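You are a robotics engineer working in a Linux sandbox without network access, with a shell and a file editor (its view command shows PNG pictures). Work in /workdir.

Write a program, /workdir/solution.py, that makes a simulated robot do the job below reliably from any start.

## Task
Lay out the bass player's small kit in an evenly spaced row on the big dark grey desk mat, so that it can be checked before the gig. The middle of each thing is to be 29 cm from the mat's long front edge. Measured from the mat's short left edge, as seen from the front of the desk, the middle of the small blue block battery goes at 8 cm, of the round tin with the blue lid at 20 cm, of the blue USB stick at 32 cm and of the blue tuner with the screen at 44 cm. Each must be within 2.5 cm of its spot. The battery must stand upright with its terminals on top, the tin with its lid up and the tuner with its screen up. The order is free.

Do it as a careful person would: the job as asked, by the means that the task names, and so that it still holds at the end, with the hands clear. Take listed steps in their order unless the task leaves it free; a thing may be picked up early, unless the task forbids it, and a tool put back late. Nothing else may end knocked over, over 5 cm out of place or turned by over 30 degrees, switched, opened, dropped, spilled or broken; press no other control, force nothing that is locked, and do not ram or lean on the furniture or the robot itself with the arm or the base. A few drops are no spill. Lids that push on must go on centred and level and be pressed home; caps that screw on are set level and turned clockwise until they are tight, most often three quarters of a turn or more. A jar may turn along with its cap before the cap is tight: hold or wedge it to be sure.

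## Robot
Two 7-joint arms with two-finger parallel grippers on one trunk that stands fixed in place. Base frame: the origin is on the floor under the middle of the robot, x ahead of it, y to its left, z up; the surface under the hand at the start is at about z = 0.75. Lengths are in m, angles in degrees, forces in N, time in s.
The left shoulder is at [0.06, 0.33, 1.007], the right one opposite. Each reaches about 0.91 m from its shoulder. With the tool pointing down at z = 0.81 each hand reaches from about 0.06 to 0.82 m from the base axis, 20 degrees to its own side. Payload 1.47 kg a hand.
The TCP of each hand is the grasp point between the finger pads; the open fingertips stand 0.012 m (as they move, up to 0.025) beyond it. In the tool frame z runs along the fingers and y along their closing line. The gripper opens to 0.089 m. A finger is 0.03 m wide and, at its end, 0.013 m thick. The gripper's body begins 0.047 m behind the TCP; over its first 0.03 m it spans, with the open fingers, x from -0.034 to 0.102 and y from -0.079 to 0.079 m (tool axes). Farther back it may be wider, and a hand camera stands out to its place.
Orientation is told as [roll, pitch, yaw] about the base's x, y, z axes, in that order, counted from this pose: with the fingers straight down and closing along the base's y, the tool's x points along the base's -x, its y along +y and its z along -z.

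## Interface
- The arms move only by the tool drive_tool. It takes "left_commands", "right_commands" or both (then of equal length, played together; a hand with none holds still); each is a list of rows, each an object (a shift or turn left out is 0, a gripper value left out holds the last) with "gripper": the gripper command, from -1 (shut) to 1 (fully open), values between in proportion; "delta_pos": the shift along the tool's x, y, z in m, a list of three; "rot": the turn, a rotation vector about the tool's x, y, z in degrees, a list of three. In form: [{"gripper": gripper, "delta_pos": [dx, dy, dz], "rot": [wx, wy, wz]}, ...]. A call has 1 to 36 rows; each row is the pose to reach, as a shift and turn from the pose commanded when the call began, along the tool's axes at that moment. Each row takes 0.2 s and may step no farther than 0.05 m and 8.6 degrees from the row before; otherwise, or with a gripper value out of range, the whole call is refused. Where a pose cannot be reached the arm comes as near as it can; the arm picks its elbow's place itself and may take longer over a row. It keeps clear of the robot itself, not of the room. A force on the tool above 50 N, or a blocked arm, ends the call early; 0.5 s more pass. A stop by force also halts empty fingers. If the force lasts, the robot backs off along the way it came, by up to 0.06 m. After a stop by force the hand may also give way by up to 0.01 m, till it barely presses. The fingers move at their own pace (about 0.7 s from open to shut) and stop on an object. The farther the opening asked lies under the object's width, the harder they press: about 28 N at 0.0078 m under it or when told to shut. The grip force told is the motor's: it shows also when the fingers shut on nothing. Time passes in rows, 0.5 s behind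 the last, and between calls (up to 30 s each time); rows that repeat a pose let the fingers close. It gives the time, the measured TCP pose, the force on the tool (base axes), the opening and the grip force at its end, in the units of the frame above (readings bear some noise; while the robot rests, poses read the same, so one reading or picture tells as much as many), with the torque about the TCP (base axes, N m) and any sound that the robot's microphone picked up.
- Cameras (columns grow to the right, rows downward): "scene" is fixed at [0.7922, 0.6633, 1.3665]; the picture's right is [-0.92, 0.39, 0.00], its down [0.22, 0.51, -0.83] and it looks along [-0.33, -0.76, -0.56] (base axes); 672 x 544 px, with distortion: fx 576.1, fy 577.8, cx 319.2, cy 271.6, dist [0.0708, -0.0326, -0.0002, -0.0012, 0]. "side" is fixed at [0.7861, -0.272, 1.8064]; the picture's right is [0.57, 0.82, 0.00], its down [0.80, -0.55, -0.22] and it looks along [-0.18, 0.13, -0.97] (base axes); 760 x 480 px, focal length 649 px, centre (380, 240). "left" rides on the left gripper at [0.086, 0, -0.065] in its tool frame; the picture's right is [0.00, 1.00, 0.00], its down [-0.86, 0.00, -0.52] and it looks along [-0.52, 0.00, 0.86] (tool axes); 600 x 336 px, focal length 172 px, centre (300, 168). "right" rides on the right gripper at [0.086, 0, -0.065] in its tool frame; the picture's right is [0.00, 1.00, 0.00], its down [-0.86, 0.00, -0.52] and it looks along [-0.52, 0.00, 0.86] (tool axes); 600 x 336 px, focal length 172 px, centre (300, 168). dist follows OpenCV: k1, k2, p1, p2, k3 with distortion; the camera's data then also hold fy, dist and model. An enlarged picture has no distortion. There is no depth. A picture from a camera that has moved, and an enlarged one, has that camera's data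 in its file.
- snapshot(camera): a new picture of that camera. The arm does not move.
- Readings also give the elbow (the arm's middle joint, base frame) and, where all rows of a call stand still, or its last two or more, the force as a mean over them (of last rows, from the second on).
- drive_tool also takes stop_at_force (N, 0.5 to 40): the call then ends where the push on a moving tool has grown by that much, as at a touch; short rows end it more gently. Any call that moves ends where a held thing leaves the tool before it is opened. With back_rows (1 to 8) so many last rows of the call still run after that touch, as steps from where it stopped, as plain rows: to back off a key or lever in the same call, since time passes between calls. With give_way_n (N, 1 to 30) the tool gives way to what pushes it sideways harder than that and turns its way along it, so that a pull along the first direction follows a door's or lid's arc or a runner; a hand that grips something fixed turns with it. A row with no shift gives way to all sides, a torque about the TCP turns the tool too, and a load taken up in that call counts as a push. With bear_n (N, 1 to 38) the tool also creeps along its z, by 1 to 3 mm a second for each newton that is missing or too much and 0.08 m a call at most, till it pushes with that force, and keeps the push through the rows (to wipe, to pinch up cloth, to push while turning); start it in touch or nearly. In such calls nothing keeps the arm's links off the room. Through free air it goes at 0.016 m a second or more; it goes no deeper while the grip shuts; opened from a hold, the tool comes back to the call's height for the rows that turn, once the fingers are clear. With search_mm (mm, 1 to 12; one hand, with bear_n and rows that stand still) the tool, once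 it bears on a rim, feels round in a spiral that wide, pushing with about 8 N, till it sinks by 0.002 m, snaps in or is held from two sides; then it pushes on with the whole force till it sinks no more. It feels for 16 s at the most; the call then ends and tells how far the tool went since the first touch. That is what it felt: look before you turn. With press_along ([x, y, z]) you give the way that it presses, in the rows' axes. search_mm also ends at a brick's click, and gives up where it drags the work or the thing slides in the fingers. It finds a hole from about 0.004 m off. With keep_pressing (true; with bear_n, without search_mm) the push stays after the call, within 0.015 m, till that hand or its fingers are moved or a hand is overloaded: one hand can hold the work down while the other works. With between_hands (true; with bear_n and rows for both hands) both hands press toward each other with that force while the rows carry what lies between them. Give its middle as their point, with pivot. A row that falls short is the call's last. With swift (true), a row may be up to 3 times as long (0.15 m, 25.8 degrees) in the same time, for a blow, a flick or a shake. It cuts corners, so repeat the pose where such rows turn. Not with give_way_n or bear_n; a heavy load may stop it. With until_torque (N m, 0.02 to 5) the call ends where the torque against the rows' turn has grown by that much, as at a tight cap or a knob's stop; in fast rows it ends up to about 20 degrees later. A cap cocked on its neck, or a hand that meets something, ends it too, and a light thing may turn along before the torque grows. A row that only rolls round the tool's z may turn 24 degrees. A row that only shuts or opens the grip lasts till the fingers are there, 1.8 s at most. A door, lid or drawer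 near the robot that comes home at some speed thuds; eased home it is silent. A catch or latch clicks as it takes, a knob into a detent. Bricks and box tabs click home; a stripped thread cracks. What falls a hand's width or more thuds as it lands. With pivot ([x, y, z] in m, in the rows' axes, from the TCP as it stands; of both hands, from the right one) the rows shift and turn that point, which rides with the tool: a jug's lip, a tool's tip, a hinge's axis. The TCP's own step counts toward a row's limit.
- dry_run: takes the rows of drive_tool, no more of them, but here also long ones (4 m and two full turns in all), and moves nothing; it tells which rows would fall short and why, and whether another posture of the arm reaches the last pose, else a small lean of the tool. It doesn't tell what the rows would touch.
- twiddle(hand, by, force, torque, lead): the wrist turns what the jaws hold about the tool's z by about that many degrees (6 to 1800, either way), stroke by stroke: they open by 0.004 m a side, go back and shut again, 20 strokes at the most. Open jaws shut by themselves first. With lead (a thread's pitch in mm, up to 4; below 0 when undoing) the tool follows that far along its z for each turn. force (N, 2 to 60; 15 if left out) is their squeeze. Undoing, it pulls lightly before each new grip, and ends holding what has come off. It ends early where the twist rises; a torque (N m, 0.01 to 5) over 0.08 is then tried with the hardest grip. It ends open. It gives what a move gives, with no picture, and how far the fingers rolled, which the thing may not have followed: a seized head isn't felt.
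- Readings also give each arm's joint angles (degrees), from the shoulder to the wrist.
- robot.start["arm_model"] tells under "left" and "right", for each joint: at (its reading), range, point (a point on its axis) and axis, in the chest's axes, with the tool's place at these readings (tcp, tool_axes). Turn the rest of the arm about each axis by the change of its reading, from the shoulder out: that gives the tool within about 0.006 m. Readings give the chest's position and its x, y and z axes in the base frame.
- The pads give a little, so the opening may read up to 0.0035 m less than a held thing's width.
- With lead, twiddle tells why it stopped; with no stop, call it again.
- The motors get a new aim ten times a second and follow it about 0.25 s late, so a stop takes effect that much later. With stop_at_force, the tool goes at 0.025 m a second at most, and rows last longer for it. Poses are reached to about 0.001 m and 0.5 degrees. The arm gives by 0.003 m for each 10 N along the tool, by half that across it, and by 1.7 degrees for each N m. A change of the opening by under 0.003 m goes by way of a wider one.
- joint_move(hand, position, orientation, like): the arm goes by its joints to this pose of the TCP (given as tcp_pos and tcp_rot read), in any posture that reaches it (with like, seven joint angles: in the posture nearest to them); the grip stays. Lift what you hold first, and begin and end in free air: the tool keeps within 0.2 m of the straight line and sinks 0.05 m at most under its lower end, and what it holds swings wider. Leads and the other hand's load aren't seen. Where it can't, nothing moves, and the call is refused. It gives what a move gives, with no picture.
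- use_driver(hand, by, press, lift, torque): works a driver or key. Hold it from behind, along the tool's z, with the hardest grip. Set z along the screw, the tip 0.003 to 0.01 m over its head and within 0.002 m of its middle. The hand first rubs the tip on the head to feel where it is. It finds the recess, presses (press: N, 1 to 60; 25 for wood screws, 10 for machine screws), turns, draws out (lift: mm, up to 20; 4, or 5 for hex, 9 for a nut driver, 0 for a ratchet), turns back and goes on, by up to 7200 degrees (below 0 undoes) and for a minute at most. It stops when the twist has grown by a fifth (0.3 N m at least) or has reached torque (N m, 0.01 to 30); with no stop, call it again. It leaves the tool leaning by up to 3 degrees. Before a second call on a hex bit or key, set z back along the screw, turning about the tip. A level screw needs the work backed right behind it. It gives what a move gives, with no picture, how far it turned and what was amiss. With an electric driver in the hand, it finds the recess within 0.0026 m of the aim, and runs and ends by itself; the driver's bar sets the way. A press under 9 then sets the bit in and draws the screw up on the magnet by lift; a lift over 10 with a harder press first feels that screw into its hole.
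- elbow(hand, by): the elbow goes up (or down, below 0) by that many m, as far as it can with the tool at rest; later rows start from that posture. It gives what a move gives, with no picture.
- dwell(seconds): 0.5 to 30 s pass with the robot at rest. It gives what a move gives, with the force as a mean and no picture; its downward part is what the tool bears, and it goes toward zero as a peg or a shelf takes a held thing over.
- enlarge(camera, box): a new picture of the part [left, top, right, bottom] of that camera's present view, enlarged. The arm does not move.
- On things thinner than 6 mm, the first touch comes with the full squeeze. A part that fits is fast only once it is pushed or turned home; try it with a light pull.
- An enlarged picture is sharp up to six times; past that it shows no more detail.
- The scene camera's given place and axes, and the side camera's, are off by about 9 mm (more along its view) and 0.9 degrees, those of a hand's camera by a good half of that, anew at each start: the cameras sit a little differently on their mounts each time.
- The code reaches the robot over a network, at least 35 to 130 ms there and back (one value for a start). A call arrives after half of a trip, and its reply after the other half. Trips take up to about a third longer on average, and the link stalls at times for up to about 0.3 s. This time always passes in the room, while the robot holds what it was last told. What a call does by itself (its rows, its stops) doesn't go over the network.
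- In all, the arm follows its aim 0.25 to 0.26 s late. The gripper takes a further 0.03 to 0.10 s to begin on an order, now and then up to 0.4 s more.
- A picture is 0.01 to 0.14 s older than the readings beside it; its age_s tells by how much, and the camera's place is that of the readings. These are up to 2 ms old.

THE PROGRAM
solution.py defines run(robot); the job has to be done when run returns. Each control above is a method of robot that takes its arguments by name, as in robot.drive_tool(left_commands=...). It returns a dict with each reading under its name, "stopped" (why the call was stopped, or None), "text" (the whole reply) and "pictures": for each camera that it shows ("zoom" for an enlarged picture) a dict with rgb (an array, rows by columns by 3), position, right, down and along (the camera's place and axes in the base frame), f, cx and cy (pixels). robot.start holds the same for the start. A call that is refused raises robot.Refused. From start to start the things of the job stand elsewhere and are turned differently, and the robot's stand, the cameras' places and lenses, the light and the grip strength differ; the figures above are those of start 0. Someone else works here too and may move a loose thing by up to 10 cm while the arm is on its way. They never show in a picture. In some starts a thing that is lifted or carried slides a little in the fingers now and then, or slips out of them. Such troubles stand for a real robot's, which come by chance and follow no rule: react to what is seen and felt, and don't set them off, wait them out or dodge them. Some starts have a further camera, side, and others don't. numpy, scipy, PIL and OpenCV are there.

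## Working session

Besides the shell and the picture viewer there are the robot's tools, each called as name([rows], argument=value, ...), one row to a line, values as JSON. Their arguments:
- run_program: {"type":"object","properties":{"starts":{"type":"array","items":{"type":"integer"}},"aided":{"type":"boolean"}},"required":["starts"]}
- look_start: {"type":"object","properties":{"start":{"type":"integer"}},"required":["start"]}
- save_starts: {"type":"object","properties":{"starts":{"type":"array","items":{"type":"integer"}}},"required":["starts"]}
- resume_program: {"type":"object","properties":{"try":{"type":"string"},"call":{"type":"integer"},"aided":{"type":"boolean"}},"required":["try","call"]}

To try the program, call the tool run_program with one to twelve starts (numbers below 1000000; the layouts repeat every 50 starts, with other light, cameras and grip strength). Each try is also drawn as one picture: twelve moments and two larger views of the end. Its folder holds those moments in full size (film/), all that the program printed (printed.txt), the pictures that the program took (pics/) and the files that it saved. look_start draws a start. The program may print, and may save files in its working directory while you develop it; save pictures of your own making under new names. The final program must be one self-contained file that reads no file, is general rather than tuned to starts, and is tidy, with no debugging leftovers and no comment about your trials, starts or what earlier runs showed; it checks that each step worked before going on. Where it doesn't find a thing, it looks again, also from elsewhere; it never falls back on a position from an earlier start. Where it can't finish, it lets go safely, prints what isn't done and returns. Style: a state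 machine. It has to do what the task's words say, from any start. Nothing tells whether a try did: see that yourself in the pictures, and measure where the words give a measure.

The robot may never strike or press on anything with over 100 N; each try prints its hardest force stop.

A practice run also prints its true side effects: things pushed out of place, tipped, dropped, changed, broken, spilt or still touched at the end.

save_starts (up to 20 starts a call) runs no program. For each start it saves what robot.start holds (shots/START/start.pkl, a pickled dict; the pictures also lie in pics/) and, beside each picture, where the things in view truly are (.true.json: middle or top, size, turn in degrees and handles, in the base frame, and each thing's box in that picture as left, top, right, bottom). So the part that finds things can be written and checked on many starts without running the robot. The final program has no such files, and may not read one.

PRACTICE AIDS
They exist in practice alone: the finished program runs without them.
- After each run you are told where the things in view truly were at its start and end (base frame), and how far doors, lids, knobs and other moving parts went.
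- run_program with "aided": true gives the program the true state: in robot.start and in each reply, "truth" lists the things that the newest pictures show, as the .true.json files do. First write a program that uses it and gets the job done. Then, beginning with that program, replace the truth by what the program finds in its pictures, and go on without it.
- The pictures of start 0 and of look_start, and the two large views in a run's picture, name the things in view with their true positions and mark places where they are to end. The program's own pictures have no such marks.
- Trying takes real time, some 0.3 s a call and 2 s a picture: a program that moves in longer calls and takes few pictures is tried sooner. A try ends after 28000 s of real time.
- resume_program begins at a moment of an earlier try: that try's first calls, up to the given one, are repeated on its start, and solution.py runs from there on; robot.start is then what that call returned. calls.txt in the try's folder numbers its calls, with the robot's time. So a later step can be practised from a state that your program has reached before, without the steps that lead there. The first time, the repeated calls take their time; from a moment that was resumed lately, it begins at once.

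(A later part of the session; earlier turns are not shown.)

```bash
cd /workdir && sed -n 1060,1564p solution.py
```

```text
        rated = {stance: self.rate(stance, places, yaws) for stance in stances}
        askew = 0.4 * abs(heading(yaws - self.mat.yaw)[:, 1]) * (not thing.shape.round)

        # The cost of finishing from each place and yaw, with up to two more trips.
        onward = {shape: np.full((len(places), len(yaws)), np.inf) for shape in shapes}
        for shape in shapes:
            footprint = np.array([Thing(shape, spot, yaw, 0).outline() for yaw in yaws])
            fits = self.room(at_height(footprint, self.mat.surface(spot) + 0.002)) > 0.003
            onward[shape][0] = np.where(fits & (not shape.toppled), askew, np.inf)
        for shape, grip in [(shape, grip) for shape in shapes for grip in grips[shape]] * 2:
            rest = (rated[grip.put][1] + onward[grip.put.shape]).min((1, 2))
            costs = (rated[grip.pick][1] + rest[:, None, None]).min(0) + grip.cost + STOPOVER
            for turn in self.symmetries(grip):
                onward[shape][1:] = np.minimum(onward[shape], np.roll(costs, -turn // 15, 1))[1:]

        detour = 2 * (distance(places, thing.middle) + distance(places, spot))
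        best, move = np.inf, None
        for grip in grips[thing.shape]:
            starts, strains = self.rate(grip.pick, thing.middle, thing.yaw + self.symmetries(grip))
            ends, end_costs = rated[grip.put]
            for (a, s), strain in np.ndenumerate(strains + self.handicaps[:, None]):
                arm, turn = self.arms[a], self.symmetries(grip)[s]
                costs = (strain + grip.cost + end_costs[a] + np.roll(onward[grip.put.shape], turn // 15, 1)
                         + detour + 0.002 * abs(arm.twist(ends) - arm.twist(starts[s])))
                p, y = np.unravel_index(costs.argmin(), costs.shape)
                if costs[p, y] < best:
                    best, shape, yaw = costs[p, y], grip.put.shape, yaws[y] - turn
                    result = Thing(shape, places[p, 0] - heading(yaw) * shape.stub / 2, yaw,
                                   self.mat.surface(places[p, 0]))
                    move = Move(arm, grip, starts[s], ends[p, y], result, strain,
                                (self.gap_at(grip.pick, starts[s]), self.gap_at(grip.put, ends[p, y])))
        return move

    @staticmethod
    def symmetries(grip):
        """The turns of the thing that make no difference to the grip."""
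        period = 360 if grip.pick != grip.put else 15 if grip.pick.shape.round else 180
        return np.arange(0, 360, period)

    def slide(self, thing):
        """A short slide under the shut fingertips that makes room to grip a flat thing, or None."""
        if thing.shape.height > 1.5 * thing.shape.width:
            return None
        shifts = np.concatenate([length * heading(np.arange(0, 360, 15)) for length in (0.02, 0.035, 0.05, 0.07)])
        free = self.can_shift(thing, shifts) & ~self.covered(thing, shifts)
        gripping = np.min([self.rate(grip.pick, (thing.middle + shifts)[:, None],
                                     thing.yaw + self.symmetries(grip))[1].min((0, 2)) + grip.cost
                           for grip in plain_grips(thing.shape)], 0)
        best, move = np.inf, None
        for lean in LEANS:
            stance = stance_on(replace(thing.shape, width=0.0, height=0.002), 0, lean, 0)
            places, risks = pressing_places(thing, lean)
            for (arm, handicap), yaw in itertools.product(zip(self.arms, self.handicaps), range(0, 360, 15)):
                starts = stance.poses(places, yaw, thing.top)
                strains = self.crowding(starts, 0) + self.effort(arm, starts) + risks + handicap
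                start = starts[strains.argmin()]
                ends = start + np.pad(shifts, ((0, 0), (0, 3)))
                costs = (strains.min() + self.crowding(ends, 0) + self.effort(arm, ends) + gripping
                         + np.where(free, 15 * distance(shifts, 0), np.inf))
                i = costs.argmin()
                if costs[i] < best:
                    best = costs[i]
                    move = Move(arm, None, start, ends[i], replace(thing, body=thing.body + shifts[i]), 2.5 + best)
        return move

    def can_shift(self, thing, shifts):
        """For each shift, whether the thing can go that way along the desk."""
        course = thing.outline() + np.linspace(0, 1, 6)[:, None, None, None] * shifts[:, None]
        room = self.room(at_height(course, thing.base + 0.002), beneath=self.covered(thing))
        return (room.min(0) >= np.minimum(room[0], 0.004)) & (self.mat.from_front(course[-1]).min(-1) > 0)

    def poke(self, tuner, thing):
        """A trip on which the flat tuner reaches under the clutter and pushes a thing out, or None."""
        yaws = np.arange(0, 360, 15)
        ways = heading(yaws + 180)
        behind = ((thing.body - thing.rim()) @ ways.T).max(0)
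        best, move = np.inf, None
        for push, stroke in itertools.product(np.arange(0.015, 0.071, 0.005), POKE_STROKES):
            far = thing.body + (push - behind[:, None] - tuner.shape.length / 2) * ways
            near = far - stroke * ways
            outlines = np.array([Thing(tuner.shape, *place, thing.base).rim() for place in zip(near, yaws)])
            course = outlines + np.linspace(0, stroke, 4)[:, None, None, None] * ways[:, None]
            exposed = self.from_tall[cell_of(thing.rim() + push * ways[:, None])]
            free = ((self.from_tall[cell_of(outlines)].min(-1) > 0.004) & (exposed.max(-1) > 0.012)
                    & (self.room(at_height(course, thing.base + 0.002), beneath=True).min(0) > 0.004)
                    & (self.mat.surface(near) == thing.base) & (self.mat.from_front(near) > 0.015)
                    & self.can_shift(thing, push * ways) & (stroke > push + 0.005))
            left_under = np.where(free, 200 * np.maximum(0.02 - exposed, 0).mean(-1), np.inf)
            for turn, lean in itertools.product((0, 180), LEANS) if free.any() else ():
                stance = stance_on(tuner.shape, turn, lean, 0.003)
                stance = replace(stance, ahead=stance.ahead + POKE_HANDLE * heading(turn)[0])
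                start, strains = self.rate(stance, tuner.middle, tuner.yaw)
                ends, end_costs = self.rate(stance, near, yaws)
                hand = carried(stance.poses(far, yaws, thing.base), hand_outline(stance.width))
                off_tall = np.where(hand[..., 2] < DESK_Z + CLUTTER_HEIGHT, self.from_tall[cell_of(hand[..., :2])], 1)
                clear = np.minimum(off_tall.min(-1), self.room(hand, beneath=True)) > 0.005
                costs = ((strains + self.handicaps)[:, None] + end_costs + (lean / 28) ** 3
                         + np.where(clear, left_under, np.inf))
                a, i = np.unravel_index(costs.argmin(), costs.shape)
                if costs[a, i] < best:
                    best = costs[a, i]
                    move = Move(self.arms[a], Grip(stance, stance, 0), start, ends[i],
                                Thing(tuner.shape, near[i], yaws[i], thing.base), 10 + best,
                                (self.gap_at(stance, start), self.gap_at(stance, ends[i])),
                                stroke * ways[i], replace(thing, body=thing.body + push * ways[i]))
        return move

    def route(self, move, start, end):
        """Poses that carry the thing from start to end, round what is in the way or else over it."""
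        start, end = move.arm.unwound(start), move.arm.unwound(end)
        points = np.r_[hand_outline(move.grip.pick.width), move.grip.pick.load()]
        heights = DESK_Z + cv2.dilate(self.heights, disc(0.008 / CELL))
        count = 2 + int(max(distance(start[:2], end[:2]) / 0.02, np.hypot(*(end - start)[3:]) / 7))
        share = np.linspace(0, 1, count)
        sideways = heading(np.degrees(np.arctan2(*(end - start)[1::-1])) + 90)
        best, route = np.inf, None
        for peak, swerve in itertools.product((0.2, 0.35, 0.5, 0.65, 0.8), np.arange(-0.12, 0.13, 0.015)):
            poses = np.linspace(start, end, count)
            poses[:, :2] += np.outer(np.interp(share, [0, peak, 1], [0, swerve, 0]), sideways)
            swept = carried(poses, points)
            overlap = heights[cell_of(swept[..., :2])] - swept[..., 2]
            needed = np.maximum(overlap.max(1) + 0.015, 0.03)
            apart = distance(poses[:, None, :2], poses[:, :2])
            poses = raised(poses, (needed - 0.8 * np.maximum(apart - 0.025, 0)).max(1))
            cost = (distance(poses[1:, :2], poses[:-1, :2]).sum() + 200 * np.maximum(overlap - 0.005, 0).mean()
                    + 5 * needed.mean() + 100 * max(0, MIN_SLACK - move.arm.slack(poses).min()))
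            if cost < best:
                best, route = cost, poses
        return route


# --------------------------------------------------------- the state machine

# Survey viewpoints: the camera's place and height over the desk, the wrist's twist, the lean.
SURVEY = {"left": [(0.52, 0.40, 0.32, 70, 20), (0.68, 0.32, 0.33, -30, 20), (0.55, 0.20, 0.36, -10, 30),
                   (0.72, 0.14, 0.28, 30, 20), (0.60, 0.06, 0.26, -60, 0), (0.42, 0.06, 0.31, 135, 10)],
          "right": [(0.56, -0.48, 0.32, 80, 15), (0.70, -0.32, 0.30, 20, 20), (0.46, -0.22, 0.30, 110, 5),
                    (0.70, -0.10, 0.28, -10, 25), (0.57, 0.02, 0.26, -70, 5), (0.44, -0.02, 0.33, -130, 10)]}
SURVEY_SHIFTS = [(0, 0), (-0.04, 0.07), (-0.02, -0.07), (0.03, 0.03)]      # of each round's viewpoints
LOOK_HEIGHT = 0.235
EASY = 2.5              # a thing that is harder than this to get hold of waits for the others
MAX_LOOKS = 20          # per thing
MAX_TROUBLES = 20


class State(Enum):
    SURVEY = auto()
    CHOOSE = auto()
    LOOK = auto()
    INSPECT = auto()
    SEARCH = auto()
    REACH = auto()
    GRASP = auto()
    CARRY = auto()
    SET_DOWN = auto()
    POKE = auto()
    RELEASE = auto()
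    SLIDE = auto()
    RECOVER = auto()
    REVIEW = auto()
    FINISH = auto()
    END = auto()


class Job:
    """Each state is the method of that name; it returns the state that follows."""

    def __init__(self, robot):
        self.robot = robot
        self.arms = [Arm(robot, "left"), Arm(robot, "right")]
        self.arm = self.arms[0]     # the one at work
        self.mat = self.clutter = None
        self.things = {}            # by kind
        self.kind = None            # the thing being worked on
        self.fresh = False          # whether the arm at work has just seen it from above
        self.doubted = None         # the thing that seemed from close by to have moved, though it had not
        self.move = None
        self.holding = False
        self.mishaps = []           # (arm, pose) at which a step has failed
        self.replans = 0            # since a hand last went for a thing
        self.looks = Counter()
        self.surveys = 0
        self.reviews = 0
        self.troubles = 0

    def run(self):
        state = State.SURVEY
        while state is not State.END:
            try:
                state = getattr(self, state.name.lower())()
            except (Trouble, self.robot.Refused, ValueError, cv2.error) as trouble:
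                print(f"{state.name}: {trouble}")
                self.troubles += 1
                if state is State.FINISH or self.troubles > MAX_TROUBLES + 2:
                    break
                state = State.RECOVER
        self.report()

    # ---- states

    def survey(self):
        """Calibrate the cameras, measure the mat, find the things and map the clutter."""
        shift = SURVEY_SHIFTS[self.surveys]
        self.surveys += 1
        self.fresh = False
        for arm in self.arms:
            arm.park()
        views = []
        for arm in self.arms:
            self.use(arm)
            for x, y, height, twist, lean in SURVEY[arm.side]:
                place = np.add([x, y], shift)
                arm.view_from(place, height, arm.bearing(place) + 180 + twist, lean)
                views.append(self.marked(arm.snapshot()))
        if not self.mat and calibrate(views):
            self.mat = find_mat(views)
        if self.mat:
            learn_neutral(views, self.mat)
            self.things = find_in_survey(views, self.mat, self.things)
            self.clutter = Clutter(self.mat)
            for view in views:
                self.clutter.add(view, self.things.values())
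        return State.CHOOSE

    def choose(self):
        """Take the thing with the farthest spot next, unless it is hemmed in by the others."""
        if len(self.things) < len(SHAPES) and self.surveys < len(SURVEY_SHIFTS):
            return State.SURVEY
        waiting = [kind for kind in FROM_LEFT
                   if kind in self.things and not self.placed(kind, CLOSE_ENOUGH) and self.looks[kind] < MAX_LOOKS]
        if not waiting:
            return State.REVIEW if self.things else State.FINISH
        options = []
        for kind in sorted(waiting, key=lambda kind: not self.ready(kind, self.arm)):
            planner = self.planner(kind)
            move = planner.carry(self.things[kind], self.mat.spot(kind))
            if move and move.strain < EASY:
                options = [(kind, move)]
                break
            options += [(kind, option) for option in (move, planner.slide(self.things[kind])) if option]
            if planner.covered(self.things[kind]) and (poke := self.poke_for(kind)):
                options.append(("tuner", poke))
        if not options:
            # A fresh look, from another side each time, may show room where the map has none.
            kind = min(waiting, key=self.looks.get)
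            self.take_up(kind, self.nearest_arm(self.things[kind].middle), None)
            return State.LOOK
        kind, move = min(options, key=lambda option: option[1].strain)
        ready = self.ready(kind, move.arm)
        self.replans = 0 if ready else self.replans + 1
        self.take_up(kind, move.arm, move)
        return State.REACH if ready else State.LOOK

    def look(self):
        """Measure the thing from above."""
        before = self.things[self.kind]
        self.looks[self.kind] += 1
        yaw = self.move.start[3] if self.move else self.arm.pose[3] if self.fresh else None
        self.move, self.fresh = None, False
        self.arm.view_from(self.planner(self.kind).vantage(before), LOOK_HEIGHT, yaw)
        wide = self.marked(self.arm.snapshot())
        self.observe(wide, 0.15)
        thing = self.things[self.kind]
        if not self.observe(self.marked(self.arm.close_up(at_height(thing.middle, thing.top), 2.5)), 0.06):
            return State.SEARCH
        self.clutter.add(wide, self.things.values())
        shift = distance(self.things[self.kind].body, before.body)
        self.fresh = shift < 0.035
        if shift > 0.003:
            self.doubted = None
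        if not self.fresh and self.looks[self.kind] < MAX_LOOKS:
            return State.LOOK
        return State.INSPECT if self.things[self.kind].shape.toppled else State.CHOOSE

    def inspect(self):
        """Look at both ends of the toppled battery, to see which one has the terminals."""
        arm, battery = self.arm, self.things[self.kind]
        sideways = arm.bearing(battery.body) + 180
        sideways += wrapped(battery.yaw + 90 - sideways, 180)
        ways, marks = [battery, replace(battery, yaw=battery.yaw + 180)], []
        for way in ways:
            arm.view_from(way.place(0.16, 0), 0.2, sideways)
            marks.append(terminal_marks(arm.close_up(at_height(way.body, way.top), 5), way))
        self.things[self.kind] = ways[np.argmax(marks)]
        return State.CHOOSE

    def search(self):
        """The thing is not where it was: look round that place from higher up, ever farther out."""
        last = self.things[self.kind].middle
        for shift in [np.zeros(2), *(0.1 * heading([180, 90, 0, 270])), *(0.22 * heading([90, 180, 270]))]:
            place = np.clip(last + shift, [0.38, -0.55], [0.72, 0.55])
            far_out = distance(shift, 0) > 0.15
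            self.use(self.nearest_arm(place) if far_out else self.arm)
            self.arm.view_from(place, 0.24 if far_out else 0.33, lean=20)
            if self.observe(self.marked(self.arm.snapshot()), 0.2 + distance(shift, 0)):
                if self.looks[self.kind] >= MAX_LOOKS:
                    return State.CHOOSE
                self.use(self.nearest_arm(self.things[self.kind].middle))
                return State.LOOK
        del self.things[self.kind]
        return State.CHOOSE

    def reach(self):
        """Come down to just above the thing, and make sure that it is still there."""
        arm, move, thing = self.arm, self.move, self.things[self.kind]
        if not arm.can_follow([clear_of_desk(move.start), move.start, clear_of_desk(move.end), move.end]):
            self.mishaps += [(arm, move.start), (arm, move.end)]
            raise Trouble(f"the {arm.side} arm cannot make the move planned for the {self.kind}")
        arm.follow([clear_of_desk(move.start)], gap=move.gaps[0])
        if arm.feel_down(raised(move.start, 0.015 + (thing.shape.height if move.grip else 0))):
            self.mishaps.append((arm, move.start))
            raise Trouble(f"the hand met something above the {self.kind}")
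        if not move.grip:
            return State.SLIDE
        view = arm.close_up(at_height(thing.middle, thing.top), 1.5)
        if (in_place(view, thing, self.others(), self.mat, 0.004)
                or (self.doubted == self.kind and blue_share(view, thing) > 0.3)):
            self.doubted = None
            return State.GRASP
        self.doubted = self.kind
        return State.LOOK

    def grasp(self):
        arm, move = self.arm, self.move
        if arm.feel_down(move.start):
            if arm.position[2] > move.start[2] + 0.003:
                self.mishaps.append((arm, move.start))
                raise Trouble(f"a finger met something at the {self.kind}")
            arm.follow([raised(arm.pose, 0.0015)])
        arm.set_gap(max(0.0, move.grip.pick.width - SQUEEZE))
        if not self.well_held():
            self.mishaps.append((arm, move.start))
            raise Trouble(f"the fingers did not close on the {self.kind} as they should")
        self.holding = True
        return State.CARRY

    def carry(self):
        route = self.planner(self.kind).route(self.move, self.arm.pose, self.move.end)
        for poses, step in ((route[:1], 0.015), (route[1:], 0.03)):
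            self.arm.follow(poses, step)
            if not self.well_held():
                raise Trouble(f"the {self.kind} has slipped")
        return State.SET_DOWN

    def set_down(self):
        """Lower the thing until it bears."""
        arm, move = self.arm, self.move
        if not arm.feel_down(raised(move.end, 0.012)):
            arm.feel_down(raised(move.end, -0.008), step=0.003)
        if arm.position[2] > move.end[2] + 0.025 and move.end is not move.start:
            self.mishaps.append((arm, move.end))
            raise Trouble(f"the {self.kind} met something above its place")
        return State.POKE if move.poked else State.RELEASE

    def poke(self):
        """Push the tuner's free end under the clutter, gently, and draw it back."""
        arm, move = self.arm, self.move
        near = raised(arm.pose, 0.001)
        arm.follow([near])
        if arm.follow([near + np.pad(move.stroke, (0, 3))], 0.005, stop_at_force=2 * TOUCH_FORCE):
            self.mishaps.append((arm, move.end))
        else:
            self.things[move.poked.shape.kind] = move.poked
        arm.follow([near], 0.01)
        return State.RELEASE

    def release(self):
        """Let go, and go on to check how the thing stands."""
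        self.arm.set_gap(self.move.gaps[1])
        self.holding = False
        self.things[self.kind] = self.move.result
        self.mishaps = self.mishaps if self.move.poked else []
        self.move, self.fresh = None, True
        return State.LOOK

    def slide(self):
        """Press the shut fingertips lightly on the thing and draw it into the open."""
        arm, move = self.arm, self.move
        if not arm.feel_down(raised(move.start, -0.005), step=0.003) or arm.position[2] > move.start[2] + 0.006:
            raise Trouble(f"the fingertips did not come to rest on the {self.kind}")
        down = -arm.axes[2]
        arm.follow([arm.pose + move.end - move.start], 0.004, bear_n=5, press_along=down.tolist())
        self.things[self.kind] = move.result
        self.move, self.fresh = None, True
        return State.LOOK

    def recover(self):
        """Get the hand free and empty, then look afresh."""
        arm, move = self.arm, self.move
        if self.holding and self.well_held() and move.end is not move.start:
            self.move = Move(arm, move.grip, move.start, move.start, self.things[self.kind], 0, move.gaps[:1] * 2)
            return State.CARRY
        if self.holding:
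            self.holding = False
            self.things[self.kind] = replace(self.things[self.kind], body=arm.position[:2].copy())
            if arm.gap > move.grip.pick.width - SQUEEZE + 0.003:
                arm.feel_down(raised(arm.pose, min(move.start[2], move.end[2]) - arm.position[2]), step=0.004)
        if move and move.grip:
            arm.set_gap(min(move.gaps))
        self.move, self.fresh = None, False
        if self.troubles > MAX_TROUBLES:
            return State.FINISH
        arm.park()
        if self.kind not in self.things or self.looks[self.kind] >= MAX_LOOKS:
            return State.CHOOSE
        return State.LOOK

    def review(self):
        """Go over the whole row once more; whatever has changed gets a closer look."""
        self.reviews += 1
        if self.reviews > 4:
            return State.FINISH
        middle = np.mean([self.mat.spot(kind) for kind in FROM_LEFT], 0)
        self.use(self.nearest_arm(middle))
        self.arm.view_from(middle, 0.33, self.mat.yaw + 180, lean=20)
        for kind, thing in self.things.items():
            view = self.arm.close_up(at_height(thing.middle, thing.top), 3)
            if self.looks[kind] < MAX_LOOKS and not in_place(view, thing, self.others(kind), self.mat, 0.008):
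                self.take_up(kind, self.arm, None)
                return State.LOOK
        return State.FINISH

    def finish(self):
        for arm in self.arms:
            arm.park()
        return State.END

    # ---- helpers

    def use(self, arm):
        """Make an arm the one at work, with the other one out of its way."""
        if arm is not self.arm:
            self.arm.park()
            self.arm = arm

    def take_up(self, kind, arm, move):
        self.move, self.fresh = None, False
        self.use(arm)
        self.kind, self.move = kind, move

    def nearest_arm(self, xy):
        return min(self.arms, key=lambda arm: distance(arm.shoulder[:2], xy) - 0.1 * (arm is self.arm))

    def others(self, kind=None):
        return [thing for other, thing in self.things.items() if other != (kind or self.kind)]

    def ready(self, kind, arm):
        """Whether the arm could go for the thing without another look."""
        return self.fresh and kind == self.kind and arm is self.arm

    def planner(self, kind, ignored=None):
        # Each change of plan makes the next one dearer, so that close calls do not go to and fro.
        handicaps = np.array([0.0 if self.ready(kind, arm) else 0.8 * self.replans for arm in self.arms])
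        heights = self.clutter.heights(thing for thing in self.others(kind) if thing.shape.kind != ignored)
        return Planner(self.arms, self.mat, heights, self.mishaps, handicaps)

    def poke_for(self, kind):
        """A way to push a thing out from under the clutter with the tuner, or None."""
        if kind == "tuner" or "tuner" not in self.things or self.looks["tuner"] >= MAX_LOOKS:
            return None
        return self.planner("tuner", kind).poke(self.things["tuner"], self.things[kind])

    def marked(self, view):
        if self.clutter:
            self.clutter.mark(view)
        return view

    def well_held(self):
        return abs(self.arm.gap - self.move.grip.pick.width) < 0.0035 and self.arm.squeeze > 5

    def placed(self, kind, tolerance):
        thing = self.things[kind]
        return not thing.shape.toppled and distance(thing.middle, self.mat.spot(kind)) < tolerance

    def observe(self, view, within):
        """Find the thing at work in a view, and any other that has left its place there."""
        seen = False
        for kind in SHAPES:
            before = self.things.get(kind)
            if not before or (kind != self.kind and blue_share(view, before) > 0.5):
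                continue
            if found := find_again(view, before, self.others(kind), self.mat, within):
                self.things[kind] = found
                seen |= kind == self.kind
        return seen

    def report(self):
        if not self.mat:
            print("Not done: the mat could not be measured.")
            return
        for kind in FROM_LEFT:
            thing = self.things.get(kind)
            if not thing:
                print(f"Not done: the {kind} was not found.")
            elif not self.placed(kind, 0.6 * TOLERANCE):
                print(f"Not done: the {kind} is not standing on its spot.")
            elif not thing.face_up:
                print(f"Not done: the {kind} is on its spot, but seems to be upside down.")
            else:
                print(f"The {kind} is {100 * self.mat.from_left(thing.middle):.1f} cm from the mat's left edge"
                      f" and {100 * self.mat.from_front(thing.middle):.1f} cm from its front edge.")


def run(robot):
    Job(robot).run()
```

```bash
cd /workdir && ls runs/027_start114 runs/027_start114/film | head -40; awk 'length>120' solution.py | wc -l; python -m pyflakes solution.py 2>/dev/null; cmp solution.py main.py && echo same
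```

```text
runs/027_start114:
00_survey_left.pkl
01_survey_left.pkl
02_survey_left.pkl
03_survey_left.pkl
04_survey_left.pkl
05_survey_left.pkl
06_survey_right.pkl
07_survey_right.pkl
08_survey_right.pkl
09_survey_right.pkl
10_survey_right.pkl
11_survey_right.pkl
12_look_right.pkl
13_look_right.pkl
14_look_right.pkl
15_look_right.pkl
16_look_right.pkl
17_look_right.pkl
18_reach_right.pkl
19_look_right.pkl
20_look_right.pkl
21_reach_right.pkl
22_look_right.pkl
23_look_right.pkl
24_look_right.pkl
25_look_right.pkl
26_look_right.pkl
27_look_right.pkl
28_reach_right.pkl
29_look_right.pkl
30_look_right.pkl
31_review_right.pkl
32_review_right.pkl
33_review_right.pkl
34_review_right.pkl
calls.txt
clutter.pk
film
film.png
0
same
```

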